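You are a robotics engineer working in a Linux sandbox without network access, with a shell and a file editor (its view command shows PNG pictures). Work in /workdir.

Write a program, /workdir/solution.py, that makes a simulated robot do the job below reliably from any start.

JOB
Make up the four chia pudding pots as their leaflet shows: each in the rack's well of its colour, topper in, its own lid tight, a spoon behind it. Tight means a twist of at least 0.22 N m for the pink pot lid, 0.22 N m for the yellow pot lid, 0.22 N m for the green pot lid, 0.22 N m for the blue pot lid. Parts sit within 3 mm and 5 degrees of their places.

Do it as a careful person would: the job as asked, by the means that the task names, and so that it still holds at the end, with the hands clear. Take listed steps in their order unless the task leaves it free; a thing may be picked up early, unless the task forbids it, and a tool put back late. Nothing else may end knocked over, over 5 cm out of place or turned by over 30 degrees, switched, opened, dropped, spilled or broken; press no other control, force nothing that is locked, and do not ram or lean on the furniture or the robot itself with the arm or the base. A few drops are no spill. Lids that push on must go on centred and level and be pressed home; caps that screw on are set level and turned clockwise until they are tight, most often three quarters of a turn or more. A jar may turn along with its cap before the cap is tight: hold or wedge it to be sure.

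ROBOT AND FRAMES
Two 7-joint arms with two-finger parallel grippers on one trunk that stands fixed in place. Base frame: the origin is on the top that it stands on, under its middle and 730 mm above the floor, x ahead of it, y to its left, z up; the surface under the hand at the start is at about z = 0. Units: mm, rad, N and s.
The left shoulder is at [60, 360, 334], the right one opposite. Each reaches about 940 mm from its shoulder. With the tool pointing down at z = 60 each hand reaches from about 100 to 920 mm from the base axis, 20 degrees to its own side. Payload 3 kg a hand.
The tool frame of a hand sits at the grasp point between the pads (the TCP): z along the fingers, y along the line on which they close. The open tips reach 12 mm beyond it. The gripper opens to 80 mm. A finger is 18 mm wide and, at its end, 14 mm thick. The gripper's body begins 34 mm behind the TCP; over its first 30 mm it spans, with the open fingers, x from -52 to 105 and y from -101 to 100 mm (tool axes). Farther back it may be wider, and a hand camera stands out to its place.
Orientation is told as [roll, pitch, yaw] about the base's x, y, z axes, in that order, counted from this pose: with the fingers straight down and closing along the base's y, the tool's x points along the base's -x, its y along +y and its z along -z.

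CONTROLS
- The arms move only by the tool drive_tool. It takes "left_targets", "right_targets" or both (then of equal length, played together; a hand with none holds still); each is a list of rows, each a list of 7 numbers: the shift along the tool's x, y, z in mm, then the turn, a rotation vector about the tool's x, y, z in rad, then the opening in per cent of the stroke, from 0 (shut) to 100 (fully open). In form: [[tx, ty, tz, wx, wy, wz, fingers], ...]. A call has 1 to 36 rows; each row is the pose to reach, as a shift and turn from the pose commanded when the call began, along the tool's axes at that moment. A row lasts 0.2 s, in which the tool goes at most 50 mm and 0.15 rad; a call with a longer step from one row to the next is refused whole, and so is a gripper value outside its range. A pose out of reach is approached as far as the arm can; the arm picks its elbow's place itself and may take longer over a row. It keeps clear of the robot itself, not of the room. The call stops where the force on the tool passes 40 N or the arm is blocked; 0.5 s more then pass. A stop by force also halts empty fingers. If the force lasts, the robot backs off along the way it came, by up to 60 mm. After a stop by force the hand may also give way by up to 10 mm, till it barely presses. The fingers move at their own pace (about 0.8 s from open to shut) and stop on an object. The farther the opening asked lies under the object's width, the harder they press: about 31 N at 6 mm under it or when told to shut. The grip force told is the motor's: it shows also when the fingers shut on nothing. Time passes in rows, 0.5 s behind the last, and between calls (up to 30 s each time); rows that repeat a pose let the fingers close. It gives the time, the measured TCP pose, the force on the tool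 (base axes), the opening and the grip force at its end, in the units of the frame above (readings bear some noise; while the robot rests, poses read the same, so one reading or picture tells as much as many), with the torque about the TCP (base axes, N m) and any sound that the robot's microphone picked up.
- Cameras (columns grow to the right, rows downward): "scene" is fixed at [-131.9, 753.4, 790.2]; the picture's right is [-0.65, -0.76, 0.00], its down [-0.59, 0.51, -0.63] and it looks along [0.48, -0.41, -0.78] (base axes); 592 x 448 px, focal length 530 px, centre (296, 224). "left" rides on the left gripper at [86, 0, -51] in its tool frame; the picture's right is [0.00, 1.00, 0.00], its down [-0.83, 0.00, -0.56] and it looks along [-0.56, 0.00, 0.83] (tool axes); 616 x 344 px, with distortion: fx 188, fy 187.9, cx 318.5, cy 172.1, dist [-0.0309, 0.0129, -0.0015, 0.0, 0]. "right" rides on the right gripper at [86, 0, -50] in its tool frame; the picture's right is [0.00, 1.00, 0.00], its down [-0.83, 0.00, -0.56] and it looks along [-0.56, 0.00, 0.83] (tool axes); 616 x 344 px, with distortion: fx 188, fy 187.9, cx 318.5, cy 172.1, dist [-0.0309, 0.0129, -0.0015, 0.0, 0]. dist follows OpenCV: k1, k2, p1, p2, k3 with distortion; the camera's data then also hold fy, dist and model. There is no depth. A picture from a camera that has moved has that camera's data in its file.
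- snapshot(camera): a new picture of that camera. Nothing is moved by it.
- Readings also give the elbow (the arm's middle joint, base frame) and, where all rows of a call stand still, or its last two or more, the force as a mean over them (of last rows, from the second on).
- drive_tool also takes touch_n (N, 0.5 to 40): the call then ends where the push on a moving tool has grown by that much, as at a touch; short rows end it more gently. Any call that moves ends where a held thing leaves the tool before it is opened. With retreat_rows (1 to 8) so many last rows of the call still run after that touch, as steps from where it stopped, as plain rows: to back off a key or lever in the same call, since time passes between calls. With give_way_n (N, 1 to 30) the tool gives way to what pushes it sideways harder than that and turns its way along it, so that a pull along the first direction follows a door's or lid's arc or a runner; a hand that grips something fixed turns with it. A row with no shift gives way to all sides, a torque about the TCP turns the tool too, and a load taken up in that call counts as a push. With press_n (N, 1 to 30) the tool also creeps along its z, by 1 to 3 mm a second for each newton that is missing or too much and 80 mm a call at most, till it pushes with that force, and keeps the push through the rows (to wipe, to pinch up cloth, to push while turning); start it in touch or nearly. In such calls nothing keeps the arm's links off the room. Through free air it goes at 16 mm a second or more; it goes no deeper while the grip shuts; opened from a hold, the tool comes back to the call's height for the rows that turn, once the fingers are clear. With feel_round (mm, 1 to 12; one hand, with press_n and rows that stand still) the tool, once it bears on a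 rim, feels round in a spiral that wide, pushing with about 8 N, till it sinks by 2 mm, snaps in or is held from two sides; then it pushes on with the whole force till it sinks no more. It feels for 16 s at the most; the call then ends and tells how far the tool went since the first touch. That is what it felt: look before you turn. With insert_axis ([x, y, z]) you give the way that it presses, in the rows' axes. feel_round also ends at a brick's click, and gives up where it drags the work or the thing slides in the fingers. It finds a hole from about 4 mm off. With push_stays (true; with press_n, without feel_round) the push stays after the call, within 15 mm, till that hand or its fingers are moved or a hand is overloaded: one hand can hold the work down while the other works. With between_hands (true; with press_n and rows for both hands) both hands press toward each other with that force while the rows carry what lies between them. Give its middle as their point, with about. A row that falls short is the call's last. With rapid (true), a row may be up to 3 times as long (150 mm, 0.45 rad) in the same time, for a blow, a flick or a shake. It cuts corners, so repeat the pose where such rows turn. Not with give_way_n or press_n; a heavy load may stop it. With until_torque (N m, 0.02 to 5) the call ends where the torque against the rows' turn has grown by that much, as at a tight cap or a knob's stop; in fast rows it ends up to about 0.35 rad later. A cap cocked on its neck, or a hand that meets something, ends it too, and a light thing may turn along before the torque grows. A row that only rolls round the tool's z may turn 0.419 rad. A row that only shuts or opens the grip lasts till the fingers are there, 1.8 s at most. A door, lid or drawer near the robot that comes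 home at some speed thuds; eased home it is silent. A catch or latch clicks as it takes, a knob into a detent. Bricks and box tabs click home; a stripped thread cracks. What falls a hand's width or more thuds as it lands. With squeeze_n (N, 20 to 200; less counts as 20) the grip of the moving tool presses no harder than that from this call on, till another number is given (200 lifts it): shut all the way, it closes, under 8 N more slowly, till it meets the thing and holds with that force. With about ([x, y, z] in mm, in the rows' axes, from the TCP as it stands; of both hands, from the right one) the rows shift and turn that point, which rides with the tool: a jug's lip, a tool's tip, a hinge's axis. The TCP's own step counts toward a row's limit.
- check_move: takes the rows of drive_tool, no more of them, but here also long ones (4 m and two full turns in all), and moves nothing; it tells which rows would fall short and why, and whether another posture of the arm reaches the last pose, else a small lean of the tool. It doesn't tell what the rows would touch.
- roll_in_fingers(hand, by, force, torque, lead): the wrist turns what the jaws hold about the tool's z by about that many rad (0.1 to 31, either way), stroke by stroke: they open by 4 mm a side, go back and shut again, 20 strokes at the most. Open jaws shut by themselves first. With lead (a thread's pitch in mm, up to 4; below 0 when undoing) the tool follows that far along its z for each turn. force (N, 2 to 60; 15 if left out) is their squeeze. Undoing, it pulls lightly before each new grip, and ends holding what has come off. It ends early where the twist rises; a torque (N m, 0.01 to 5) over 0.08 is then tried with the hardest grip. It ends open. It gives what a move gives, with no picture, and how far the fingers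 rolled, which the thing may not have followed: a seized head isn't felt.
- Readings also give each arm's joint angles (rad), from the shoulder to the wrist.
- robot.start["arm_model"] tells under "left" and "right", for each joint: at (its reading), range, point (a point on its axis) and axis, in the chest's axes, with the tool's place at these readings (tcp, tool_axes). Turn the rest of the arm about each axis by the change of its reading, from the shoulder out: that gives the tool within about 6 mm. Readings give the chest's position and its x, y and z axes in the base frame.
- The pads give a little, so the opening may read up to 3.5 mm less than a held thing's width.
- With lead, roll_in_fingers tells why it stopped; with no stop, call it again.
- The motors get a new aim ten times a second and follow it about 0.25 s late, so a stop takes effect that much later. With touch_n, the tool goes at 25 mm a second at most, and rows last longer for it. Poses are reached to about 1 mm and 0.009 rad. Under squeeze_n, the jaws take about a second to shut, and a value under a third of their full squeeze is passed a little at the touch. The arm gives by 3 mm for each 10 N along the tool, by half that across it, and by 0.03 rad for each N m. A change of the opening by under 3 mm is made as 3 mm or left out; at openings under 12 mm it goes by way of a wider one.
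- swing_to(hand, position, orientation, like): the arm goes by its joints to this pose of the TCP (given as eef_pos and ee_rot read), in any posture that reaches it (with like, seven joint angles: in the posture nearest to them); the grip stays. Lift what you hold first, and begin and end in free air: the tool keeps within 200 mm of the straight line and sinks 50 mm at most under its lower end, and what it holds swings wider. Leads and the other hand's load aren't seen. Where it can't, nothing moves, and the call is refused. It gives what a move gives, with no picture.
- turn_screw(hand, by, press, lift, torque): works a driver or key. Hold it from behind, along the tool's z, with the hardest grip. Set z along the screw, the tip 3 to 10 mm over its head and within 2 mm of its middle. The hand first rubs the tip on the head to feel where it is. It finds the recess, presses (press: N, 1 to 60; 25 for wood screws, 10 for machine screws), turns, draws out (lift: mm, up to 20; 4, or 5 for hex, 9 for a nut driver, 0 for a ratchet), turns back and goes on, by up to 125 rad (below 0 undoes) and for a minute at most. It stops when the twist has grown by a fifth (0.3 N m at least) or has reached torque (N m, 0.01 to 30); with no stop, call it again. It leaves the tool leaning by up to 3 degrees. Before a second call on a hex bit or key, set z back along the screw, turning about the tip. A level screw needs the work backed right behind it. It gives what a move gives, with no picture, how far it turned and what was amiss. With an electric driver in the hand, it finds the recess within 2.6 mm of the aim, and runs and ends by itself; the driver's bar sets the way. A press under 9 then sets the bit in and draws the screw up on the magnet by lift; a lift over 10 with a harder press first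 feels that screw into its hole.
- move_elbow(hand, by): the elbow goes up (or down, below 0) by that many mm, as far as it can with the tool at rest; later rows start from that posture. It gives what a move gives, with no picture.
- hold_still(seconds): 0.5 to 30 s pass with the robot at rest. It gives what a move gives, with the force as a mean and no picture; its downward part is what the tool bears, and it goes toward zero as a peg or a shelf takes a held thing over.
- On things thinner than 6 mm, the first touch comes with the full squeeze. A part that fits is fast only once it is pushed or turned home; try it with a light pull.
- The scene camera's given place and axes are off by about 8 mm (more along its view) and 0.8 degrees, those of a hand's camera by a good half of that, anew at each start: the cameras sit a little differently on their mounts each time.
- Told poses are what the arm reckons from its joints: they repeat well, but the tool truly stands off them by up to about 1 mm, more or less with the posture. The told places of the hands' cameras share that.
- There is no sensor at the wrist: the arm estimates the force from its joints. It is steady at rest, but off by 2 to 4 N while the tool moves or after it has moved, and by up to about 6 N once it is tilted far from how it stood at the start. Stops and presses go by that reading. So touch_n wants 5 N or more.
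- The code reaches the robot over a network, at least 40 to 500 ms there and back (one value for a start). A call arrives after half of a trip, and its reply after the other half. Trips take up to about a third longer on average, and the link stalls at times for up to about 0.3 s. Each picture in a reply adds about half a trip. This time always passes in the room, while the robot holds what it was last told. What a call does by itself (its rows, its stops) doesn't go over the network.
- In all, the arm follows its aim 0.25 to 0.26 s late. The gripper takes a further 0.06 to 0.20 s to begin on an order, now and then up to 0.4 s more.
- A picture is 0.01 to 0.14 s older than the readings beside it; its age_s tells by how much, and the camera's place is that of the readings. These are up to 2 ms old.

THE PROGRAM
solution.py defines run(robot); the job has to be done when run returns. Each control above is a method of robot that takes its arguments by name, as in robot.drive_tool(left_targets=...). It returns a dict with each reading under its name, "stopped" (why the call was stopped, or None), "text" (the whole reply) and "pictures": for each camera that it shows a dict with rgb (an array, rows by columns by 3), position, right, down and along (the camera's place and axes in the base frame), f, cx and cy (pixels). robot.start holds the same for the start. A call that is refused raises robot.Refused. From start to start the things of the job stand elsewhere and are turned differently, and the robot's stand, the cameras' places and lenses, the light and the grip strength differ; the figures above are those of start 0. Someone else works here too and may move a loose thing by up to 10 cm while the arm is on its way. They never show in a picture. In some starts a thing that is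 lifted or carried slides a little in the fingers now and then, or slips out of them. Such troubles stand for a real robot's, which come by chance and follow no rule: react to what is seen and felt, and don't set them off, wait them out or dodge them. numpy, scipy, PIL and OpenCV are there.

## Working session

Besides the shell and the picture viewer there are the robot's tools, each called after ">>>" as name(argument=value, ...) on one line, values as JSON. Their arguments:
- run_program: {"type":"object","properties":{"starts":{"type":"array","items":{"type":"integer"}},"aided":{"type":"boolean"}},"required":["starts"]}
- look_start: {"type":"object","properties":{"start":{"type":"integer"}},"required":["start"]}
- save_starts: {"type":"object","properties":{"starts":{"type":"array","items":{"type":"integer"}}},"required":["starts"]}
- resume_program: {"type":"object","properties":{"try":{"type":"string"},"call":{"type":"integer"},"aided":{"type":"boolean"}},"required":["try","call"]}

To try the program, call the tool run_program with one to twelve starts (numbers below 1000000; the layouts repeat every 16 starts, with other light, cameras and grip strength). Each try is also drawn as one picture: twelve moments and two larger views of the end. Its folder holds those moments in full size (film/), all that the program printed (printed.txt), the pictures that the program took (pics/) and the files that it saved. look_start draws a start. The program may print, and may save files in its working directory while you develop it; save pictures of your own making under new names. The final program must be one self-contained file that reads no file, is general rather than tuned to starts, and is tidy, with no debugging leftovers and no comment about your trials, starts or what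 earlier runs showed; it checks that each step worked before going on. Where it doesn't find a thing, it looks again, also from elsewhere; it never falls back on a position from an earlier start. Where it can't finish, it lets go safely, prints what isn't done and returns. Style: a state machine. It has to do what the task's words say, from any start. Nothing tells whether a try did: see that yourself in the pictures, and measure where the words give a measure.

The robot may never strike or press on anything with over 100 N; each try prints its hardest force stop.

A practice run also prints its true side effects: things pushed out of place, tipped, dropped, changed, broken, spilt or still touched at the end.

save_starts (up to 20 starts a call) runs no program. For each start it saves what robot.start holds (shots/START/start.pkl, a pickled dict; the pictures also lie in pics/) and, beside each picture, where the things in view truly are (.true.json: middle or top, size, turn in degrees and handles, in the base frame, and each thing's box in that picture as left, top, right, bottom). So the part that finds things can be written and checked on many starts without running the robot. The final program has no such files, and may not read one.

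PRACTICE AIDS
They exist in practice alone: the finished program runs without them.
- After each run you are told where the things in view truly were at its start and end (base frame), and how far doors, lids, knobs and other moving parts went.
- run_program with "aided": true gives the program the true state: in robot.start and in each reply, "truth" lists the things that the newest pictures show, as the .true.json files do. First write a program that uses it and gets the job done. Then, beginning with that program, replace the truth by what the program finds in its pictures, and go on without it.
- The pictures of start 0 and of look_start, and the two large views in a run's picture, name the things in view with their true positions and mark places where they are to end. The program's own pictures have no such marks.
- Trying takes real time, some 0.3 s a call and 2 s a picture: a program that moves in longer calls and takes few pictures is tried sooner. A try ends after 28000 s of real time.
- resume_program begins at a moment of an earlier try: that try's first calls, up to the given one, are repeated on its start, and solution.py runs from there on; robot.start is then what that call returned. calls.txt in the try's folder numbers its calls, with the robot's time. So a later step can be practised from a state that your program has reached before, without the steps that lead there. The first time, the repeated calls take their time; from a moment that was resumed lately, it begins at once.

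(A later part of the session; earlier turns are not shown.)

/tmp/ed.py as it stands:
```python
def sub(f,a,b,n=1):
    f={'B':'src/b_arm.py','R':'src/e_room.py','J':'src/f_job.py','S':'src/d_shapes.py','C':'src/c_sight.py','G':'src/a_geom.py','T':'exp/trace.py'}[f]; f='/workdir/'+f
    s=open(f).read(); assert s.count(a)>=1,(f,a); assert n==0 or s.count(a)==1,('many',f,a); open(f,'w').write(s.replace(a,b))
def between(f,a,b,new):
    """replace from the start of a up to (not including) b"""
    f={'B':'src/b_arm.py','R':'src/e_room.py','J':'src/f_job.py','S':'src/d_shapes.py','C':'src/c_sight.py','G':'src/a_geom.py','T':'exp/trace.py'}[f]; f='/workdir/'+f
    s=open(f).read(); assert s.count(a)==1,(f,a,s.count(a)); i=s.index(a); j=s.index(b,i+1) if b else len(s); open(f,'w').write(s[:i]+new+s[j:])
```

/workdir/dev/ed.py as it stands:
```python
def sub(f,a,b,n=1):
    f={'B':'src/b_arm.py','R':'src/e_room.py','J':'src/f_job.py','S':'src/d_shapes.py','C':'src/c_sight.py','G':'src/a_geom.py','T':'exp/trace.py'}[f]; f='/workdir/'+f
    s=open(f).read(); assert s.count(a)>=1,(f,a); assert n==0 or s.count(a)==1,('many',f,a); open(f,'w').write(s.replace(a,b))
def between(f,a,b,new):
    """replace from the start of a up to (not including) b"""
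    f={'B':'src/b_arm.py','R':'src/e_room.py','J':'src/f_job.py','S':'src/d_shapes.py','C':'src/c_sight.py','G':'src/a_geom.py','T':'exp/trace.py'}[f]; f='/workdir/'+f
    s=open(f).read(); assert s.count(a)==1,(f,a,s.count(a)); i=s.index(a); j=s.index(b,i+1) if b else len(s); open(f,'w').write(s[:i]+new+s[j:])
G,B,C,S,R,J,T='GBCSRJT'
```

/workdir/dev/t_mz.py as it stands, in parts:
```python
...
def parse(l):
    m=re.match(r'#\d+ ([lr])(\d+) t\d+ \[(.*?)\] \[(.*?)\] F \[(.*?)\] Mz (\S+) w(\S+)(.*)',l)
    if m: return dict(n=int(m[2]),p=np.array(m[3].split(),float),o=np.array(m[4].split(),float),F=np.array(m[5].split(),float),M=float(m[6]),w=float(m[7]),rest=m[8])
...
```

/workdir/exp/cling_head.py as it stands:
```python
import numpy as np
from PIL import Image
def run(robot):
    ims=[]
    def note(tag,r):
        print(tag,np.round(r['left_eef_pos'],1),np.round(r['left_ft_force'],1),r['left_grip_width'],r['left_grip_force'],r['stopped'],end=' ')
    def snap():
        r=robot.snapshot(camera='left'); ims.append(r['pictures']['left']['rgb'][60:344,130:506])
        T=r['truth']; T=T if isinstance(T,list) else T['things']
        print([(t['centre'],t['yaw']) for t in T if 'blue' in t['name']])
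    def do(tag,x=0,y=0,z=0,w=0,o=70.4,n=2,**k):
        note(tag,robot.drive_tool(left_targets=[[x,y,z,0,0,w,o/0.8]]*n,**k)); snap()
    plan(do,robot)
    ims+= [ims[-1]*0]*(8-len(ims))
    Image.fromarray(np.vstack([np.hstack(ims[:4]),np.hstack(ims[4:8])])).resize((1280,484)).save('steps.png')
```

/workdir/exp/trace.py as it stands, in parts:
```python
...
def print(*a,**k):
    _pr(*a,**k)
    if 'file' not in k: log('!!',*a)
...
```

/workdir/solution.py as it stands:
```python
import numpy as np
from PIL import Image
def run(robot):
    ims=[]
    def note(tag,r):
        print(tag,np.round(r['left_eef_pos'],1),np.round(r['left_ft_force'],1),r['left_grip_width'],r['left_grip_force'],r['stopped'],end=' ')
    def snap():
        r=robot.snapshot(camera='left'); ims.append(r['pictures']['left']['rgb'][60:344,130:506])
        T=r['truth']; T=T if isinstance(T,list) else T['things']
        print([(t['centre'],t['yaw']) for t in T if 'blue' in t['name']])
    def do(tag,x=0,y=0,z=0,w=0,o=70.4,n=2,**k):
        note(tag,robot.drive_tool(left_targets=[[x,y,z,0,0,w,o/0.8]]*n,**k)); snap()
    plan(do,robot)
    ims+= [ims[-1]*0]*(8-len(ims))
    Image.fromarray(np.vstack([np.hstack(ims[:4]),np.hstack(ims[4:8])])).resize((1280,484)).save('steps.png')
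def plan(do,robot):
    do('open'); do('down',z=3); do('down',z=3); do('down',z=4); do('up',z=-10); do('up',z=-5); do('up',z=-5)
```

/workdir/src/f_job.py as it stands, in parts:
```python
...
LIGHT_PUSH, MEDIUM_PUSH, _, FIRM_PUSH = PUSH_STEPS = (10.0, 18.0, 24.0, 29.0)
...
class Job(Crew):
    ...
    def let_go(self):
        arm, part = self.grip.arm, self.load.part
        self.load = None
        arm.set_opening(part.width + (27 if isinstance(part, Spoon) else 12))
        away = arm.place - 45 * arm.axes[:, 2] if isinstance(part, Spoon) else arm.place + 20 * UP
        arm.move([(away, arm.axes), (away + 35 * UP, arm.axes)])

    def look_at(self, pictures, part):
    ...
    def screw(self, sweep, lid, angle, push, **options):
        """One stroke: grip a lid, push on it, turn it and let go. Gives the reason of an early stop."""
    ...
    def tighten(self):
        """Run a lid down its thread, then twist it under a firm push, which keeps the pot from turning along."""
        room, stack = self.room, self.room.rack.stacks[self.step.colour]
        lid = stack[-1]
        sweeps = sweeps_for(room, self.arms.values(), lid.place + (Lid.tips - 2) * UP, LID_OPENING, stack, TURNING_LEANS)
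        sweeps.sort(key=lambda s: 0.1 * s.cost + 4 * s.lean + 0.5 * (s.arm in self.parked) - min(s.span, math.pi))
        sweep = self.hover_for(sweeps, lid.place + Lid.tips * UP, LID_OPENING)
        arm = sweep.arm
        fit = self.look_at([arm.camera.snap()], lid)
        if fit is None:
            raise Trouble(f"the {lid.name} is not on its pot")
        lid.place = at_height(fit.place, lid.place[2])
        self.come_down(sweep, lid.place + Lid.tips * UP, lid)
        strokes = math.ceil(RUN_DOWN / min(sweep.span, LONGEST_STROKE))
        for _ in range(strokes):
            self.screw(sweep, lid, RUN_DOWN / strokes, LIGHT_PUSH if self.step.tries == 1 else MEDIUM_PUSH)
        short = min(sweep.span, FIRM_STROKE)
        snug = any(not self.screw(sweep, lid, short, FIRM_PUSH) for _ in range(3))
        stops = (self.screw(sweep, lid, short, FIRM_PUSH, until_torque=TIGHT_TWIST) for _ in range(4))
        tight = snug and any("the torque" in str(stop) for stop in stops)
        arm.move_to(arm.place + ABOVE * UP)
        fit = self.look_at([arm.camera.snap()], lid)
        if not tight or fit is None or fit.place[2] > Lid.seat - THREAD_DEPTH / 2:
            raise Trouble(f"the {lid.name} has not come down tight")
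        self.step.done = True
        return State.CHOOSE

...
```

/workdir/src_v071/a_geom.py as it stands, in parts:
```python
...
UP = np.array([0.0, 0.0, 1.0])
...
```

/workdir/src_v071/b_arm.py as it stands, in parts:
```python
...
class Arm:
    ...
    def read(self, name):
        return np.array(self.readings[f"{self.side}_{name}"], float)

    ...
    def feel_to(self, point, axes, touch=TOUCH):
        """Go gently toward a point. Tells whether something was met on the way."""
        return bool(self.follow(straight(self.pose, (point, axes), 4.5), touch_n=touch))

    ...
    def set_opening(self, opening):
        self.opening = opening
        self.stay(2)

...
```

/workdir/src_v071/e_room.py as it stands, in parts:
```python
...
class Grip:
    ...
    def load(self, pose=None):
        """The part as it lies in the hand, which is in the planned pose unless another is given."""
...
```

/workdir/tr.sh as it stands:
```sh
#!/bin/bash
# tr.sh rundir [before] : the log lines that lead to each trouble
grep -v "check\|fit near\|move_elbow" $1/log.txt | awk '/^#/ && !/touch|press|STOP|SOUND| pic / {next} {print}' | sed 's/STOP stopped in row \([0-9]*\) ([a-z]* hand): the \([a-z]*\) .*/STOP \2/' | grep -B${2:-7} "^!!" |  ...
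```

```bash
cd /workdir; sed -n '100,232p' src/b_arm.py
```

```text
        tries = [point + k * step for k in range(40)]
        return next((moved for moved in tries if self.margin(moved, axes) > 4), point)

    def arc(self, start, point, yaw, lean, height, lane):
        """Poses that lead from a pose up to a height, round the shoulder, and down to a point.

        With a lane the hand goes to that x first, and keeps to it while it crosses and turns.
        """
        place, (yaw0, lean0) = start[0], yaw_and_lean(start[1])
        swivel0 = self.swivel(place, yaw0)
        if norm(place - self.place) < 1:
            roll = self.outward * self.read("joint angles")[6]
            swivel0 = roll + wrap(swivel0 - roll)
        first = vec(self.bearing(place), self.radius(place), max(height, place[2]), swivel0, lean0)
        last = vec(self.bearing(point), self.radius(point), max(height, point[2]), self.swivel(point, yaw), lean)
        level = []
        for share in np.linspace(0, 1, 41):
            bearing, radius, z, swivel, tilt = first + (last - first) * (ramp(share, 0.5, 0.6) if lane else share)
            axes = attitude(bearing + swivel, tilt)
            passed = at_height(self.shoulder + radius * heading(bearing), z)
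            if lane:
                passed[0] += (lane - passed[0]) * min(1.0, 5 * share, 5 * (1 - share))
            level.append((self.within_reach(passed, axes), axes))
        across = level[:1]
        for pose, following in zip(level[1:], level[2:] + [None]):
            if following is None or len(straight(across[-1], following)) > 1:
                across += straight(across[-1], pose)
        return straight(start, level[0]), across[1:], straight(level[-1], (point, attitude(yaw, lean)))

    def rows(self, poses):
        """Poses as rows, whose turns run on smoothly beyond half a turn."""
        place, axes = self.pose
        percent = float(np.clip(100 * self.opening / FULL_OPENING, 0, 100))
        rows, last = [], np.zeros(3)
        for point, turned in poses:
            turn = turn_between(axes, turned)
            last = min((turn + k * math.tau * unit(turn) for k in (0, -1, 1)), key=lambda w: norm(w - last))
            rows.append([*map(float, axes.T @ (point - place)), *map(float, last), percent])
        return {f"{self.side}_targets": rows}

    def can_follow(self, before, way, after):
        some = way[::-math.ceil(len(way) / (ROWS_PER_CALL - len(before) - len(after)))][::-1]
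        return "fall short" not in self.robot.check_move(**self.rows([*before, *some, *after]))["text"]

    def send(self, poses, **options):
        self.readings = self.robot.drive_tool(**self.rows(poses), **options)
        return self.readings["stopped"]

    def follow(self, poses, **options):
        """Go through (point, axes) poses. Gives the reason if the arm was stopped on the way."""
        left = poses[:1] + [row for pair in zip(poses, poses[1:]) for row in straight(*pair)] + poses[-1:]
        while left:
            rows = straight(self.pose, left[0]) + left[1:]
            rows, left = rows[:ROWS_PER_CALL], rows[ROWS_PER_CALL:]
            stopped = self.send(rows, **options)
            if not stopped and not self.is_at(*rows[-1], 6, 0.08):
                stopped = self.send(straight(self.pose, rows[-1]) + rows[-1:], **options)
            if stopped:
                return stopped
            if not self.is_at(*rows[-1], 6, 0.08):
                raise Trouble(f"the {self.side} arm cannot go on")
        return None

    def is_at(self, point, axes, shift, turn):
        return norm((self.place - point) * (1, 1, 0.5)) < shift and norm(turn_between(self.axes, axes)) < turn

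    def move(self, poses):
        stopped = self.follow(poses)
        if stopped:
            raise Trouble(f"the {self.side} arm was stopped on its way ({stopped})")

    def move_to(self, point, axes=None):
        self.move([(point, self.axes if axes is None else axes)])

    def settle_at(self, point, axes, shift=0.5):
        for _ in range(3):
            if not self.is_at(point, axes, shift, 0.016 * shift):
                self.move_to(point, axes)

    def feel_to(self, point, axes, touch=TOUCH):
        """Go gently toward a point. Tells whether something was met on the way."""
        return bool(self.follow(straight(self.pose, (point, axes), 4.5), touch_n=touch))

    def is_barred(self, point, axes, touch=TOUCH):
        """Feel toward a point. Tells whether something is in the way: one touch may be the joints' friction."""
        for _ in range(3):
            last = self.place
            if not self.feel_to(point, axes, touch) or norm(self.place - point) < 2.5:
                return False
        return norm(self.place - last) < 2 or self.feel_to(point, axes, touch)

    def stay(self, rows, **options):
        return self.send([self.pose] * rows, **options)

    def pressing(self, push):
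        """The options of a call in which the tool presses straight down."""
        return {"press_n": push, "insert_axis": [float(value) for value in self.axes.T @ -UP]}

    def ease_off(self):
        """Take back the way by which the arm has given under a downward push."""
        if self.force[2] > 4:
            self.send([(self.place + (self.force[2] - 2) / STIFFNESS * UP, self.axes)] * 2)

    def spin(self, angle, **options):
        """Turn about the vertical through the TCP. Gives the reason if the turn was stopped."""
        place, axes = self.pose
        count = math.ceil(abs(angle) / ROW_TURN)
        return self.send([(place, rot_z(angle * k / count) @ axes) for k in range(1, count + 1)], **options)

    def travel(self, way):
        """Follow a route, and bring the elbow back up if it has wandered to the side."""
        self.move(way)
        if abs(self.read("joint angles")[2]) > 0.3:
            self.readings = self.robot.move_elbow(hand=self.side, by=300)

    def swing_home(self):
        """Rise and go by the joints to the parking place, into a posture with the elbow up."""
        self.move_to(self.within_reach(at_height(self.place, max(self.place[2], 300)), self.axes))
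        self.readings = self.robot.swing_to(hand=self.side, position=self.home.tolist(), like=HOME_JOINTS,
                                            orientation=[0.0, 0.0, self.bearing(self.home)])

    def set_opening(self, opening):
        self.opening = opening
        self.stay(2)

    def close_on(self, width, name):
        self.set_opening(0)
        if abs(self.width - width) > 3:
            raise Trouble(f"the fingers closed to {self.width:.0f} mm instead of on the {name}")
```

```bash
cd /workdir; python3 - <<'E'
exec(open('/workdir/dev/ed.py').read())
sub(B,'''    def close_on(self, width, name):''','''    def strip_off(self):
        """Sink a little, so that a thing that clings to an open finger stays on what it stands on."""
        self.feel_to(self.place - 4 * UP, self.axes)

    def close_on(self, width, name):''')
sub(J,'''        arm.set_opening(part.width + (27 if isinstance(part, Spoon) else 12))
''','''        arm.set_opening(part.width + (27 if isinstance(part, Spoon) else 12))
        if isinstance(part, Lid):
            arm.strip_off()
''')
sub(J,'''        snug = any(not self.screw(sweep, lid, short, FIRM_PUSH) for _ in range(3))
''','''        snug = not all([self.screw(sweep, lid, short, FIRM_PUSH) for _ in range(2)])
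''')
sub(J,'''        tight = snug and any("the torque" in str(stop) for stop in stops)
''','''        tight = snug and any("the torque" in str(stop) for stop in stops)
        arm.strip_off()
''')
E
./tr.sh runs/079_start1102 14; for s in 1094 1097 1100; do grep -c "STOP.*force on the tool passed\|passed 40" runs/079_start$s/log.txt; done; grep -h "STOP" runs/079_start1094/log.txt | grep -v "as much as was asked\|the torque" | cut -c1-220
```

```text
   short_of 6.4
#224 l2 t464 [305.  479.9 102.9] [29.   6.5] F [ 1.4 -0.8  1.2] Mz 0.07 w57.8 feel_round=3 press_n=10.0
     []
   short_of 6.8
#229 pic 36
   fit pink lid [373.9 518.6 169.6] d [-0.4 -0.3  0.3] tilt 0.7 sup 0.72 n 76
   fit pink lid [374.  518.7 169.3] d [-0.4 -0.2  5. ] tilt 1.0 sup 0.69 n 73
   fit pink lid [373.7 518.4 155.8] d [-0.7 -0.5 -3.5] tilt 0.0 sup 0.21 n 26
   fit pink lid [374.1 518.6 154.8] d [-0.2 -0.3  0.5] tilt 0.0 sup 0.20 n 26
   measure_load [-1.3  0.2 18.9] lean 6.7
   fit rack [331.7 350.7   0. ] d [2.1 1.3 0. ] tilt 0.0 sup 0.15 n 57
   fit rack [330.7 402.9   0. ] d [ 1.2 -0.5  0. ] tilt 0.0 sup 0.06 n 32
   fit rack [321.2 351.    0. ] d [-0.3 -0.4  0. ] tilt 0.0 sup 0.73 n 267
   look_past_load [321.2 351.    0. ]
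!! pink lid on: the hand cannot bring the pink lid to its place
--
   look_at [364.5 399.5   6.1] tilt 1.4 sup 0.90
#748 pic 92
#753 pic 93
   fit rack [322.8 356.6   0. ] d [-1.7 -0.   0. ] tilt 0.0 sup 0.74 n 531
   fit rack [289.2 341.8   0. ] d [-3.3  1.2  0. ] tilt 0.0 sup 0.06 n 37
   fit rack [322.8 356.6   0. ] d [ 0.3 -0.   0. ] tilt 0.0 sup 0.74 n 532
   fit pink lid [309.6 486.7  72.3] d [0.8 0.9 0.3] tilt 0.6 sup 0.78 n 116
   look_at [309.6 486.7  72.3] tilt 0.6 sup 0.78
   fit spoon [365.  484.7   6. ] d [ 0.2 -0.6  0. ] tilt 1.0 sup 0.89 n 123
   fit spoon [364.7 484.3   6.9] d [-0.1 -1.  -7.1] tilt 1.0 sup 0.87 n 119
   fit spoon [365.3 484.7  23.1] d [ 0.5 -0.6  1.1] tilt 1.5 sup 0.75 n 86
   fit spoon [364.3 485.1  30.5] d [-0.5 -0.2  0.5] tilt 0.3 sup 0.66 n 68
   look_at [365.  484.7   6. ] tilt 1.0 sup 0.89
== finish spoon facing the blue pot
!! All four pots are made up.
1
1
1
#280 l2 t537 [302.8 284.3  98.8] [-39.9  32.5] F [-1.1  0.   1.6] Mz 0.05 w58.3 feel_round=3 press_n=10.0 STOP stopped in row 2 (left hand): it sank and bears again, or is held from two sides; the commanded pose is now t
#359 l2 t677 [302.4 199.9  96.7] [-39.5   8. ] F [-1.2 -0.2  2.3] Mz 0.13 w58.3 feel_round=3 press_n=10.0 STOP stopped in row 2 (left hand): it sank and bears again, or is held from two sides; the commanded pose is now t
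#423 l2 t799 [300.1 113.8  95.2] [-50.4   0.1] F [-1.2 -1.1  1.6] Mz 0.12 w58.3 feel_round=3 press_n=10.0 STOP stopped in row 2 (left hand): it sank and bears again, or is held from two sides; the commanded pose is now t
#458 l3 t876 [301.3 112.5  90.6] [56.6  0. ] F [1.5 0.  1. ] Mz 0.15 w58.5 press_n=29.0 STOP stopped in row 3 (left hand): the force on the tool passed its limit at 41 N (the readings are from after the stop); the comman
```

```bash
cd /workdir; sed -n 1,221p src/f_job.py
```

```text
# ---------------------------------------------------------------------------------------------
# Looking about
# ---------------------------------------------------------------------------------------------

LOOKING_DOWN = rad(34)
SURVEY_VIEWS = (("right", 390, -130), ("right", 390, 130), ("left", 390, 520), ("left", 390, 260))
SPARE_VIEWS = (("left", 450, 390), ("left", 330, 680), ("right", 450, 0), ("right", 420, -330))
SURVEY_SHIFTS = (0, 60, -60)
VIEW_YAWS, VIEW_LEANS = np.radians([-140, -40, 0, 40, 140, 180]), np.radians([-32, -16, 0, 16, 32])
TABLE_MIDDLE, TABLE_HALF = vec(330, 170), vec(320, 620)
ANY_WAY_UP = [rot_z(rad(yaw)) @ rot_y(rad(tilt)) for tilt in range(0, 181, 45) for yaw in range(0, 360, 45)
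              if tilt % 180 or not yaw]
ASTRAY_SPREAD = vec(15, 15, 15, 0.5, 0.5, 0.5)


class Crew:
    """The two arms in the room: one works while the other is parked, and both look for things."""

    def __init__(self, robot):
        self.arms = {side: Arm(robot, side) for side in ("right", "left")}
        self.room = Room(self.arms.values())
        self.parked = set()
        self.worker = self.load = None
        self.mishap = None  # where the hand was when something last went wrong

    def travel(self, arm, point, yaw, lean):
        load = self.load if arm is self.worker else None
        way = self.room.way_to(arm, point, yaw, lean, load)
        if way is None and load is None:
            arm.swing_home()
            way = self.room.way_to(arm, point, yaw, lean)
        if way is None:
            raise Trouble(f"the {arm.side} arm finds no way")
        arm.travel(way)

    def park(self, arm):
        if arm not in self.parked:
            self.travel(arm, arm.home, arm.bearing(arm.home), 0)
            self.parked.add(arm)

    def make_way_for(self, arm):
        for other in self.arms.values():
            if other is not arm:
                self.park(other)
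        self.parked.discard(arm)
        self.worker = arm

    def go(self, arm, point, yaw, lean):
        self.make_way_for(arm)
        self.travel(arm, point, yaw, lean)

    def view_from(self, side, x, y):
        arm = self.arms[side]
        self.go(arm, vec(x, y, 340), 0, LOOKING_DOWN)
        return arm.camera.snap()

    def views_of(self, place, sides):
        """Two pictures of a place from different ones of some (yaw, distance) sides, the nearer the better."""
        options, yaws, pictures = [], [], []
        for arm, (yaw, away), lean in product(self.arms.values(), sides, VIEW_LEANS):
            axes = attitude(yaw, lean)
            point = at_height(place - away * heading(yaw), 260) - axes @ arm.camera.seat[0]
            cost = self.room.cost(arm, [point], axes, FULL_OPENING, least_margin=8)
            aside = abs(math.atan2(away, 260 - place[2]) + lean - LOOKING_DOWN)
            options.append((cost + 10 * aside + 0.1 * away + 20 * (arm in self.parked), arm, point, yaw, lean))
        for cost, arm, point, yaw, lean in sorted(options, key=lambda option: option[0]):
            if len(pictures) < 2 and cost < math.inf and all(abs(wrap(yaw - taken)) > 1 for taken in yaws):
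                self.make_way_for(arm)
                arm.opening = FULL_OPENING
                way = self.room.way_to(arm, point, yaw, lean)
                if way:
                    arm.travel(way)
                    yaws.append(yaw)
                    pictures.append(arm.camera.snap())
        if not pictures:
            raise Trouble("no hand can go to look")
        return pictures

    def calibrate(self, arm, pictures):
        """Learn a camera's error and colour cast from the rack, seen from three sides."""
        rack, camera = self.room.rack, arm.camera
        for swivel in np.radians([-90, 0, 90]) - arm.outward * rad(25):
            options = []
            for along, lean in ((along, rad(lean)) for along in range(-130, 131, 20) for lean in (10, 20, 30)):
                point = rack.point(vec(20, along, 180))
                yaw = arm.bearing(point) + swivel
                axes = attitude(yaw, lean)
                merit = min(arm.margin(point, axes), 25) - 0.1 * abs(along) - 6 * lean - 0.2 * arm.intrusion(point, axes)
                options.append((merit, tuple(point), yaw, lean))
            _, point, yaw, lean = max(options)
            self.go(arm, vec(*point), yaw, lean)
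            pictures.append(camera.snap())
        own = [picture for picture in pictures if picture.camera is camera]
        fit = fit_shape(rack.outline, own, rack.place, rack.axes, rack.spread, (10, 8, 6, 4, 3, 2, 2), calibrate=True)
        if not fit.holds(0.5):
            raise Trouble(f"the {arm.side} camera does not show the rack where it was found")
        rack.take(fit)
        camera.error = fit.camera_error
        floors = [np.vstack([p.sample(p.chroma(), rack.point(rack.well(colour) + 8 * spokes(24))) for p in own]) - chroma
                  for colour, chroma in WELL_CHROMA.items()]
        camera.cast += np.mean([np.median(floor, 0) for floor in floors if len(floor)], 0)
        for picture in own:
            picture.renew()

    def find(self, shape, pictures, centre=TABLE_MIDDLE, half_size=TABLE_HALF):
        """Look for a thing that stands on the table, and take its pose. Tells whether it was found."""
        others = self.room.blocks([shape]) if isinstance(shape, Part) else []
        fits = []
        guesses = search(shape, pictures, centre, half_size, count=14 if others else 2)
        for place, axes in guesses + [(at_height(shape.place, 0), rot_z(shape.yaw))]:
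            if all(block.distance(place + UP) > shape.radius - 8 for block in others if block.top > 1):
                fits += [fit_shape(shape.outline, pictures, place, rot_z(turn) @ axes, shape.spread) for turn in shape.twins]
        fits = [fit for fit in fits if fit.holds(shape.least_support, 40) and shape.matches(pictures, fit)]
        if fits:
            shape.take(max(fits, key=lambda fit: fit.merit))
        return bool(fits)

    def find_astray(self, part, pictures, centre, half_size, heights):
        """Look for a part that lies any way up, perhaps on other things. Tells whether it was found."""
        part.astray = True
        middles = [middle for cue, z in product(part.patches, heights)
                   for middle, _ in search(Patch(cue), pictures, centre, vec(half_size, half_size), z, count=3)]
        fits = []
        for middle, axes in product(middles + [part.middle], ANY_WAY_UP):
            near = sorted(pictures, key=lambda picture: norm(picture.eye - middle))[:2]
            guess = middle - part.height / 2 * axes[:, 2]
            fit = fit_shape(part.outline, near, guess, axes, ASTRAY_SPREAD, (12, 8, 5, 3, 2))
            lies = self.room.bears(fit.place + part.body() @ fit.axes.T, part)
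            if lies and fit.holds(part.least_support, 40) and part.matches(near, fit):
                fits.append(fit)
        if fits:
            part.take(max(fits, key=lambda fit: fit.merit))
        return bool(fits)

    def confirm(self, shape, pictures):
        """Refine a thing's pose. Tells whether it still is about where it was."""
        fit = fit_shape(shape.outline, pictures, shape.place, shape.axes, shape.spread, (8, 5, 3, 2))
        there = fit.holds(shape.least_support) and shape.matches(pictures, fit)
        if there:
            shape.take(fit)
        return there

    def locate_rack(self, pictures):
        if not self.find(self.room.rack, pictures, self.room.rack.place, vec(130, 130)):
            raise Trouble("the rack is not where it was")

    def find_rack(self, pictures, spare):
        rack = self.room.rack
        while not any(self.find(rack, [picture]) for picture in pictures[::-1]):
            if not spare:
                raise Trouble("the rack is nowhere to be seen")
            pictures.append(self.view_from(*spare.pop(0)))
        for side in ("left", "right"):
            if not self.arms[side].camera.error.any():
                self.calibrate(self.arms[side], pictures)
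        self.confirm(rack, pictures)

    def survey(self, shift):
        """Find the rack and all that is not in it yet, from further places if need be."""
        room = self.room
        first, spare = ([(side, x, y + shift) for side, x, y in views] for views in (SURVEY_VIEWS, SPARE_VIEWS))
        pictures = [self.view_from(*view) for view in first]
        room.parts = room.rack.inside()
        room.carve(pictures)
        self.find_rack(pictures, spare)
        wanted = [room.comb] + sorted((part for part in room.kit if part not in room.parts), key=lambda p: p.astray)
        for part in room.kit:
            part.astray = False
        while True:
            for shape in list(wanted):
                if self.find(shape, pictures):
                    wanted.remove(shape)
                    room.parts += [shape] if isinstance(shape, Part) else shape.spoons
            if not wanted or not spare:
                break
            room.carve(pictures)
            pictures += [self.view_from(*spare.pop(0)) for _ in spare[:2]]
            room.carve(pictures)
        for part in (part for part in wanted if part in room.kit and self.mishap is not None):
            room.parts += [part] if self.find_astray(part, pictures, self.mishap, 350, (25, 60, 95)) else []
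        room.carve(pictures)


# ---------------------------------------------------------------------------------------------
# The job
# ---------------------------------------------------------------------------------------------

class State(Enum):
    SURVEY = auto()
    STAND_UP = auto()
    HAND_OVER = auto()
    MAKE_ROOM = auto()
    CHOOSE = auto()
    FETCH = auto()
    LAY_DOWN = auto()
    INSERT = auto()
    TIGHTEN = auto()
    TURN = auto()
    CHECK = auto()
    RELEASE = auto()
    SET_DOWN = auto()
    INSPECT = auto()
    FINISH = auto()
    END = auto()


@dataclass
class Step:
    """One thing to do for the pot of one colour. Stages are taken in the leaflet's order."""
    stage: int
    state: State
    shape: type
    colour: str
    text: str
    done: bool = False
    tries: int = 0

    def takes(self, part):
        return isinstance(part, self.shape) and part.kind in (self.colour, TOPPING[self.colour], "spoon")
```

```bash
cd /workdir; sed -n '/^== fetch pink lid/,$p' runs/079_start1102/log.txt | grep -v "check\|fit near\|move_elbow" | sed 's/STOP stopped in row \([0-9]*\) ([a-z]* hand): the \([a-z]*\) .*/STOP \2/' | cut -c1-150 | head -30 | tail -22; sed -n '/^!! pink lid on/,$p' runs/079_start1102/log.txt | grep -v "check\|fit \|move_elbow" | awk '/^#/ && !/touch|press|STOP|SOUND/ {next} {print}' | cut -c1-130 | head -40;  python3 - <<'E'
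import pickle
S=pickle.load(open('/workdir/runs/079_start1102/saved.pkl','rb'))
for r in S:
    if 200<r['call']<260:
        T=r['truth']; T=T if isinstance(T,list) else T['things']
        print(r['call'],[(t['name'][:9],t['centre']) for t in T if ('pink' in t['name'] or 'rack' in t['name'] or ('straw' in t['name'] and t['centre'][1]>440))])
E
```

```text
#213 l16 t428 [141.6 664.9  49.7] [129.8   7.9] F [ 0.5 -0.1 -0.2] Mz 0.03 w79.9 touch_n=9
#214 l8 t431 [140.9 665.1  19. ] [129.8   7.9] F [-0.2  0.4  1.5] Mz 0.12 w79.9 touch_n=7.0
#215 l2 t433 [141.  665.1  19. ] [129.8   7.9] F [-0.2  0.5  1.8] Mz 0.12 w58.1
#216 l4 t434 [136.2 671.5 113.2] [130.3   7.9] F [ 0.5 -0.2 -1.5] Mz -0.02 w58.1
== insert pink lid on
#218 l23 t441 [305.1 481.1 162.3] [29.8  8. ] F [ 1.8 -0.6  0.8] Mz 0.04 w57.8
#220 pic 35
   fit pink lid [304.3 481.  143.1] d [-0.7  0.3 -0.2] tilt 0.0 sup 0.65 n 69
   fit pink lid [304.3 480.9 143.1] d [-0.7  0.3  4.8] tilt 0.0 sup 0.69 n 74
   fit pink lid [307.  482.3 132.4] d [ 2.   1.7 -0.9] tilt 10.6 sup 0.36 n 44
   fit pink lid [304.7 480.9 130.3] d [-0.3  0.3  2. ] tilt 0.7 sup 0.23 n 29
   measure_load [-1.8  0.2 19.1] lean 7.9
   fit rack [321.6 351.4  -0.5] d [ 0.8  0.  -0.5] tilt 0.0 sup 0.68 n 333
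   aim [306.  480.3  76.9]
#221 l3 t444 [306.8 480.3 121.8] [29.9  7.8] F [ 2.  -0.5  0.8] Mz 0.15 w58.1
#222 l8 t445 [307.2 480.3 115.7] [29.9  7.8] F [ 3.5 -0.4  1. ] Mz 0.09 w58.1 touch_n=7.0 STOP force
   short_of 19.6
#223 l2 t452 [304.8 479.8 102.5] [29.   6.6] F [ 1.3 -0.8  1.2] Mz 0.07 w57.8 feel_round=3 press_n=10.0 STOP stopped in row 2 (left hand): it sank and
     []
   short_of 6.4
#224 l2 t464 [305.  479.9 102.9] [29.   6.5] F [ 1.4 -0.8  1.2] Mz 0.07 w57.8 feel_round=3 press_n=10.0
     []
!! pink lid on: the hand cannot bring the pink lid to its place
== release pink lid on
#234 l9 t482 [141.7 664.7  19. ] [130.    6.9] F [ 0.2 -1.3  0.4] Mz 0.17 w57.8 touch_n=7.0 STOP stopped in row 9 (left hand): the
== look_round pink lid on
== stand_up pink lid on
== make_room 
STATE 257
== fetch yellow lid on
   approach left yellow lid [137.7 176.3   0. ] cost 12 yaw 290 lean 32 hold None+0 tilt 0
#264 l16 t548 [136.4 176.4  50.7] [-70.  32.] F [ 2.8 -0.1 -0.2] Mz 0.42 w79.9 touch_n=9
#265 l8 t550 [137.3 177.   21. ] [-70.1  32. ] F [ 2.9 -0.6  0.8] Mz 0.42 w79.9 touch_n=7.0
== insert yellow lid on
   measure_load [-11.4   0.3  17.6] lean 32.3
   aim [305.5 394.2  77. ]
#272 l8 t564 [305.2 393.9  98.4] [40.  32.2] F [ 2.2 -2.3  3.7] Mz -0.09 w58.1 touch_n=7.0 STOP stopped in row 8 (left hand): the 
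   short_of 0.4
   look_at [304.8 394.5  77.3] tilt 0.6 sup 0.89
STATE 275
== tighten yellow lid tight
   hover_for left lean 24 65 -> -50
   look_at [305.6 394.3  77.2] tilt 0.8 sup 0.86
#281 l8 t575 [305.9 394.2  97.3] [65.4 23.7] F [ 1.7 -1.4  2.4] Mz 0.02 w70.0 touch_n=7.0
#283 l3 t578 [306.  394.3  97.3] [65.4 23.8] F [ 0.1 -2.4  9.8] Mz 0.03 w58.1 press_n=10.0
#284 l13 t581 [306.4 394.1  96.6] [-28.8  23.8] F [-0.6 -0.2 10.8] Mz -0.06 w58.1 press_n=10.0
#289 l3 t591 [305.7 394.1  96.6] [65.5 23.9] F [ 0.6 -4.2 11.8] Mz -0.15 w58.5 press_n=10.0
#290 l13 t594 [306.  394.   95.5] [-28.4  23.9] F [ 0.   0.5 10.8] Mz 0.04 w58.5 press_n=10.0
#295 l3 t604 [305.6 394.5  95.6] [65.2 24.1] F [-2.2 -3.6 13. ] Mz -0.02 w58.5 press_n=10.0
#296 l13 t608 [305.9 394.2  94.7] [-28.8  24. ] F [ 2.8 -1.3  6.9] Mz 0.13 w58.5 press_n=10.0
#301 l3 t618 [305.8 394.7  95. ] [65.3 24. ] F [ 0.9 -2.3  8. ] Mz -0.07 w58.5 press_n=10.0
#302 l13 t621 [305.7 394.   94.2] [-28.9  24.1] F [4.7 1.5 8.1] Mz 0.20 w58.5 press_n=10.0
#307 l3 t631 [306.  395.3  92.9] [65.  23.8] F [-0.6 -3.8 11.3] Mz 0.01 w58.1 press_n=10.0
#308 l13 t634 [306.8 394.2  92.2] [-28.5  23.8] F [ 0.7 -2.9 12. ] Mz 0.24 w58.1 press_n=10.0
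#313 l3 t644 [305.4 394.6  91.8] [64.9 24.2] F [-1.9 -3.  13.2] Mz 0.11 w57.8 press_n=10.0
#314 l3 t646 [305.6 394.8  91.8] [64.9 24.2] F [-2.2 -3.8 16.7] Mz 0.13 w57.8 press_n=18.0
#315 l3 t647 [305.9 395.   91.7] [64.9 24.2] F [-3.7 -4.7 24.4] Mz 0.11 w57.8 press_n=24.0
#316 l3 t649 [306.2 395.1  91.7] [64.9 24.1] F [-3.3 -4.1 26.7] Mz 0.14 w57.8 press_n=29.0
#317 l7 t651 [306.2 395.1  91.7] [20.6 24.1] F [-4.9  1.2 29.3] Mz 0.06 w57.8 press_n=29.0
#322 l3 t659 [305.6 394.4  92.6] [65.3 23.9] F [ 0.1 -4.5 11.5] Mz -0.01 w58.1 press_n=10.0
#323 l3 t660 [305.9 394.6  92.6] [65.3 23.9] F [-1.1 -5.4 16.8] Mz 0.00 w58.1 press_n=18.0
#324 l3 t662 [306.  394.7  92.6] [65.3 23.8] F [-0.7 -5.1 23. ] Mz 0.00 w58.1 press_n=24.0
205 [('white pot', [320.0, 351.0, 20.0]), ('pink pudd', [305.0, 480.0, 45.0]), ('strawberr', [305.0, 480.0, 84.0]), ('pink pot ', [141.0, 664.0, 14.0])]
211 [('white pot', [320.0, 351.0, 20.0]), ('pink pudd', [305.0, 480.0, 45.0]), ('strawberr', [305.0, 480.0, 84.0]), ('pink pot ', [141.0, 664.0, 14.0])]
220 [('white pot', [320.0, 351.0, 20.0]), ('pink pudd', [305.0, 480.0, 45.0]), ('strawberr', [305.0, 480.0, 84.0]), ('pink pot ', [304.0, 481.0, 157.0])]
229 [('white pot', [320.0, 351.0, 20.0]), ('pink pudd', [305.0, 480.0, 45.0]), ('strawberr', [304.0, 480.0, 84.0]), ('pink pot ', [374.0, 519.0, 183.0])]
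243 [('white pot', [320.0, 351.0, 20.0]), ('pink pudd', [305.0, 480.0, 45.0]), ('strawberr', [304.0, 480.0, 84.0]), ('pink pot ', [142.0, 664.0, 14.0])]
247 [('white pot', [320.0, 351.0, 20.0]), ('pink pudd', [305.0, 480.0, 45.0]), ('strawberr', [304.0, 480.0, 84.0]), ('pink pot ', [142.0, 664.0, 14.0])]
254 [('white pot', [320.0, 351.0, 20.0]), ('pink pudd', [305.0, 480.0, 45.0]), ('strawberr', [304.0, 480.0, 84.0]), ('pink pot ', [142.0, 664.0, 14.0])]
257 [('white pot', [320.0, 351.0, 20.0]), ('pink pudd', [305.0, 480.0, 45.0]), ('strawberr', [304.0, 480.0, 84.0]), ('pink pot ', [142.0, 664.0, 14.0])]
```

```bash
cd /workdir; cat exp/cling_head.py - > solution.py <<'E'
def plan(do,robot):
    o=70.4/0.8
    robot.drive_tool(left_targets=[[0,0,0,0,0,0,o]]*2)
    robot.drive_tool(left_targets=[[0,0,4,0,0,0,o]]*2,touch_n=7)
    robot.drive_tool(left_targets=[[0,0,-20,0,0,0,o],[0,0,-55,0,0,0,o],[0,0,-55,0,0,0,o]])
    do('end')
E
```

```text
(no output)
```

>>> resume_program(try="079_start1091", call=555, aided=true)

```text
start 1091: the program ran to its end; ended at 1119 s after 5 calls; force stops 0; side effects: none; picture: runs/082_start1091/film.png
truly, at the start (base frame, mm): white pot rack middle [323.0, 150.0, 20.0], turned -90.0 degrees; pink pudding pot middle [320.0, -150.0, 39.0], turned -79.0 degrees; strawberry topper middle [115.0, -89.0, 13.0], turned -64.0 degrees; bamboo spoon middle [457.0, 176.0, 20.0], turned 89.0 degrees; yellow pudding pot middle [478.0, 306.0, 39.0], turned -102.0 degrees; granola topper middle [164.0, 242.0, 13.0], turned -110.0 degrees; bamboo spoon middle [457.0, 130.0, 20.0], turned 89.0 degrees; green pudding pot middle [326.0, 476.0, 39.0], turned 101.0 degrees; strawberry topper middle [201.0, 332.0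, 13.0], turned -74.0 degrees; bamboo spoon middle [456.0, 84.0, 20.0], turned 89.0 degrees; blue pudding pot middle [460.0, -54.0, 39.0], turned -94.0 degrees; granola topper middle [384.0, -67.0, 13.0], turned -101.0 degrees; bamboo spoon middle [456.0, 38.0, 20.0], turned 89.0 degrees; pink pot lid middle [193.0, 431.0, 14.0], turned -27.0 degrees; yellow pot lid middle [230.0, -91.0, 14.0], turned -54.0 degrees; green pot lid middle [514.0, -184.0, 14.0], turned -111.0 degrees
truly, at the end (base frame, mm): white pot rack middle [322.0, 146.0, 20.0], turned -90.0 degrees; pink pudding pot middle [306.0, 276.0, 45.0], turned -25.0 degrees; strawberry topper middle [308.0, 104.0, 84.0], turned -123.0 degrees; bamboo spoon middle [457.0, 176.0, 20.0], turned 89.0 degrees; yellow pudding pot middle [306.0, 190.0, 45.0], turned 15.0 degrees; granola topper middle [308.0, 18.0, 84.0], turned -67.0 degrees; bamboo spoon middle [457.0, 130.0, 20.0], turned 89.0 degrees; green pudding pot middle [308.0, 104.0, 45.0], turned -68.0 degrees; strawberry topper middle [306.0, 276.0, 84.0], turned 79.0 degrees; bamboo spoon middle [456.0, 84.0, 20.0], turned 89.0 degrees; blue pudding pot middle [308.0, 18.0, 45.0], turned -111.0 degrees; bamboo spoon middle [456.0, 38.0, 20.0], turned 89.0 degrees; pink pot lid middle [306.0, 276.0, 86.0], turned 18.0 degrees; green pot lid middle [308.0, 104.0, 86.0], turned 33.0 degrees; blue pot lid middle [308.0, 18.0, 91.0], turned -173.0 degrees; grey spoon comb middle [441.0, 107.0, 10.0], turned -91.0 degrees
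end [307.7  17.1 146.6] [-1.   0.4 -0.3] 70.8 0.1 None [([308.0, 18.0, 45.0], -111.0)]
```

```bash
cd /workdir; cat src/a_geom.py; sed -n 1,99p src/b_arm.py; cat build.sh; ./build.sh; awk 'length>120{n++} END{print n" lines >120"}' solution.py; python3 - <<'E'
import ast,re
src=open('/workdir/solution.py').read(); t=ast.parse(src)
names=set()
for n in ast.walk(t):
    if isinstance(n,(ast.FunctionDef,ast.ClassDef)): names.add(n.name)
    if isinstance(n,ast.Name) and isinstance(n.ctx,ast.Store): names.add(n.id)
    if isinstance(n,ast.Attribute) and isinstance(n.ctx,ast.Store): names.add(n.attr)
    if isinstance(n,ast.alias): names.add(n.asname or n.name)
    if isinstance(n,ast.arg): names.add(n.arg)
print([n for n in sorted(names) if len(re.findall(r'\b'+re.escape(n)+r'\b',src))<2])
E
```

```text
"""Make up four chia pudding pots: pots into the rack, toppers in, lids tight, spoons behind.

Units are mm, rad and N, in the robot's base frame. A hand's orientation is given as a yaw about
the vertical and a lean about its closing axis (above 0 the fingers point to the camera's side).
"""
import copy
import math
from dataclasses import dataclass, replace
from enum import Enum, auto
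from functools import lru_cache
from itertools import islice, product

import cv2
import numpy as np
from scipy import ndimage
from scipy.spatial import Delaunay
from scipy.spatial.transform import Rotation

rad = math.radians
UP = np.array([0.0, 0.0, 1.0])
FINGERS_DOWN = np.diag([-1.0, 1.0, -1.0])


class Trouble(Exception):
    """A step did not work; the text says how."""


# ---------------------------------------------------------------------------------------------
# Geometry
# ---------------------------------------------------------------------------------------------

def vec(*values):
    return np.array(values, float)


def at_height(point, z):
    return vec(point[0], point[1], z)


def norm(v):
    return math.sqrt(v @ v)


def unit(v):
    return v / max(norm(v), 1e-9)


def wrap(angle):
    return (angle + math.pi) % math.tau - math.pi


def ramp(value, middle, width):
    return np.clip((value - middle) / width + 0.5, 0, 1)


def heading(angle):
    return vec(math.cos(angle), math.sin(angle), 0.0)


def rot_z(a):
    c, s = math.cos(a), math.sin(a)
    return np.array([[c, -s, 0], [s, c, 0], [0, 0, 1]])


def rot_y(a):
    c, s = math.cos(a), math.sin(a)
    return np.array([[c, 0, s], [0, 1, 0], [-s, 0, c]])


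def rot_vec(w):
    return Rotation.from_rotvec(w).as_matrix()


def turn_between(a, b):
    """The rotation vector, in the axes of a, that turns orientation a into b."""
    return Rotation.from_matrix(a.T @ b).as_rotvec()


def attitude(yaw, lean=0.0):
    return rot_z(yaw) @ rot_y(lean) @ FINGERS_DOWN


def yaw_of(axes, axis=0):
    return math.atan2(axes[1, axis], axes[0, axis])


def tilt_of(axes):
    return math.acos(max(-1, min(axes[2, 2], 1)))


def yaw_and_lean(axes):
    yaw = math.atan2(-axes[0, 1], axes[1, 1])
    return yaw, math.atan2(-axes[:, 2] @ heading(yaw), -axes[2, 2])


# ---------------------------------------------------------------------------------------------
# Arms
# ---------------------------------------------------------------------------------------------

UPPER_ARM, FOREARM, FOREARM_BEND = 326.6, 392.8, 0.2116
WRIST_TO_TCP, WRIST_OFFSET = 207.0, 88.0
WRIST_NEAREST, WRIST_FARTHEST, ELBOW_ROOM, MOST_INTRUSION = 209.0, 705.0, 340.0, 140.0
ROLL_RANGE = (-3.45, 1.9)
HOME_BEARING, HOME_JOINTS = rad(60), [-1.05, -0.8, 0.0, 2.6, 0.0, 1.35, 0.0]
ROW_SHIFT, ROW_TURN, ROWS_PER_CALL = 40.0, 0.13, 36
FULL_OPENING, TOUCH, STIFFNESS = 80.0, 7.0, 2.6

# A finger in two parts, as corners (outward from the pad's face, along the tool's z).
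FINGER_PARTS = (((0, 13), (15, 13), (0, -10), (15, -10)), ((3, -8), (16, -6), (28, -21), (28, -37), (12, -37)))


def straight(start, end, shift=ROW_SHIFT):
    """The poses, a row apart, that lead from one (point, axes) pose to another."""
    (p0, a0), (p1, a1) = start, end
    w = turn_between(a0, a1)
    n = max(1, math.ceil(norm(p1 - p0) / shift), math.ceil(norm(w) / ROW_TURN))
    return [(p0 + (p1 - p0) * k / n, a0 @ rot_vec(w * k / n)) for k in range(1, n + 1)]


class Arm:
    """One arm: its last readings, what it can reach, and its moves."""

    def __init__(self, robot, side):
        self.robot, self.side = robot, side
        self.readings = robot.start
        self.shoulder = vec(*robot.start["chest position"]) + robot.start["arm_model"][side]["point"][0]
        self.outward = 1 if side == "left" else -1
        self.home = at_height(self.shoulder + 320 * heading(self.outward * HOME_BEARING), 400)
        self.opening = self.width
        self.camera = Camera(self)

    def read(self, name):
        return np.array(self.readings[f"{self.side}_{name}"], float)

    @property
    def place(self):
        return self.read("eef_pos")

    @property
    def axes(self):
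        return Rotation.from_euler("xyz", self.read("ee_rot")).as_matrix() @ FINGERS_DOWN

    @property
    def pose(self):
        return self.place, self.axes

    @property
    def width(self):
        return float(self.read("grip_width"))

    @property
    def force(self):
        return self.read("ft_force")

    def bearing(self, point):
        return math.atan2(point[1] - self.shoulder[1], point[0] - self.shoulder[0])

    def radius(self, point):
        return norm(point[:2] - self.shoulder[:2])

    def swivel(self, point, yaw):
        """The yaw relative to the arm's bearing, on the turn that the last joint can make."""
        middle = self.outward * sum(ROLL_RANGE) / 2
        return middle + wrap(yaw - self.bearing(point) - middle)

    def margin(self, point, axes):
        """How far inside the reach a pose lies with the elbow up, in mm; below 0 it is outside."""
        along = axes[:, 2]
        flange = point - WRIST_TO_TCP * along - self.shoulder
        forearm = unit(at_height(flange, 0))
        forward = along[2] * forearm - (along @ forearm) * UP
        for _ in range(4):
            offset = unit(forearm - (forearm @ along) * along)
            offset *= math.copysign(1, -offset @ forward)
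            wrist = flange - WRIST_OFFSET * offset
            span = norm(wrist)
            cosine = (FOREARM ** 2 + span ** 2 - UPPER_ARM ** 2) / (2 * FOREARM * span)
            dip = math.acos(max(-1, min(cosine, 1))) - FOREARM_BEND - math.asin(wrist[2] / span)
            forearm = math.cos(dip) * unit(at_height(wrist, 0)) - math.sin(dip) * UP
        roll = self.outward * math.atan2(-offset @ axes[:, 1], -offset @ axes[:, 0])
        middle, half = sum(ROLL_RANGE) / 2, (ROLL_RANGE[1] - ROLL_RANGE[0]) / 2
        bend = math.atan2(forearm @ offset, forearm @ along)
        return min(span - WRIST_NEAREST, WRIST_FARTHEST - span, MOST_INTRUSION - self.intrusion(point, axes),
                   100 * (half - abs(wrap(roll - middle))), 100 * (bend + 0.4), 100 * (2.95 - bend))

    def intrusion(self, point, axes):
        """How far the wrist is inside the room that is best left to the other arm's shoulder."""
        wrist = point - WRIST_TO_TCP * axes[:, 2]
        return max(0.0, ELBOW_ROOM - norm((wrist - self.shoulder * (1, -1, 1))[:2]))

    def within_reach(self, point, axes):
        """The point, moved along its radius toward the middle of the reach as far as needed."""
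        step = heading(self.bearing(point)) * math.copysign(6, 500 - self.radius(point))
#!/bin/bash
# build.sh [experiment files]
cd /workdir; cat src/*.py "$@" > solution.py; python3 -c "import ast;ast.parse(open('/workdir/solution.py').read())"
9 lines >120
[]
```

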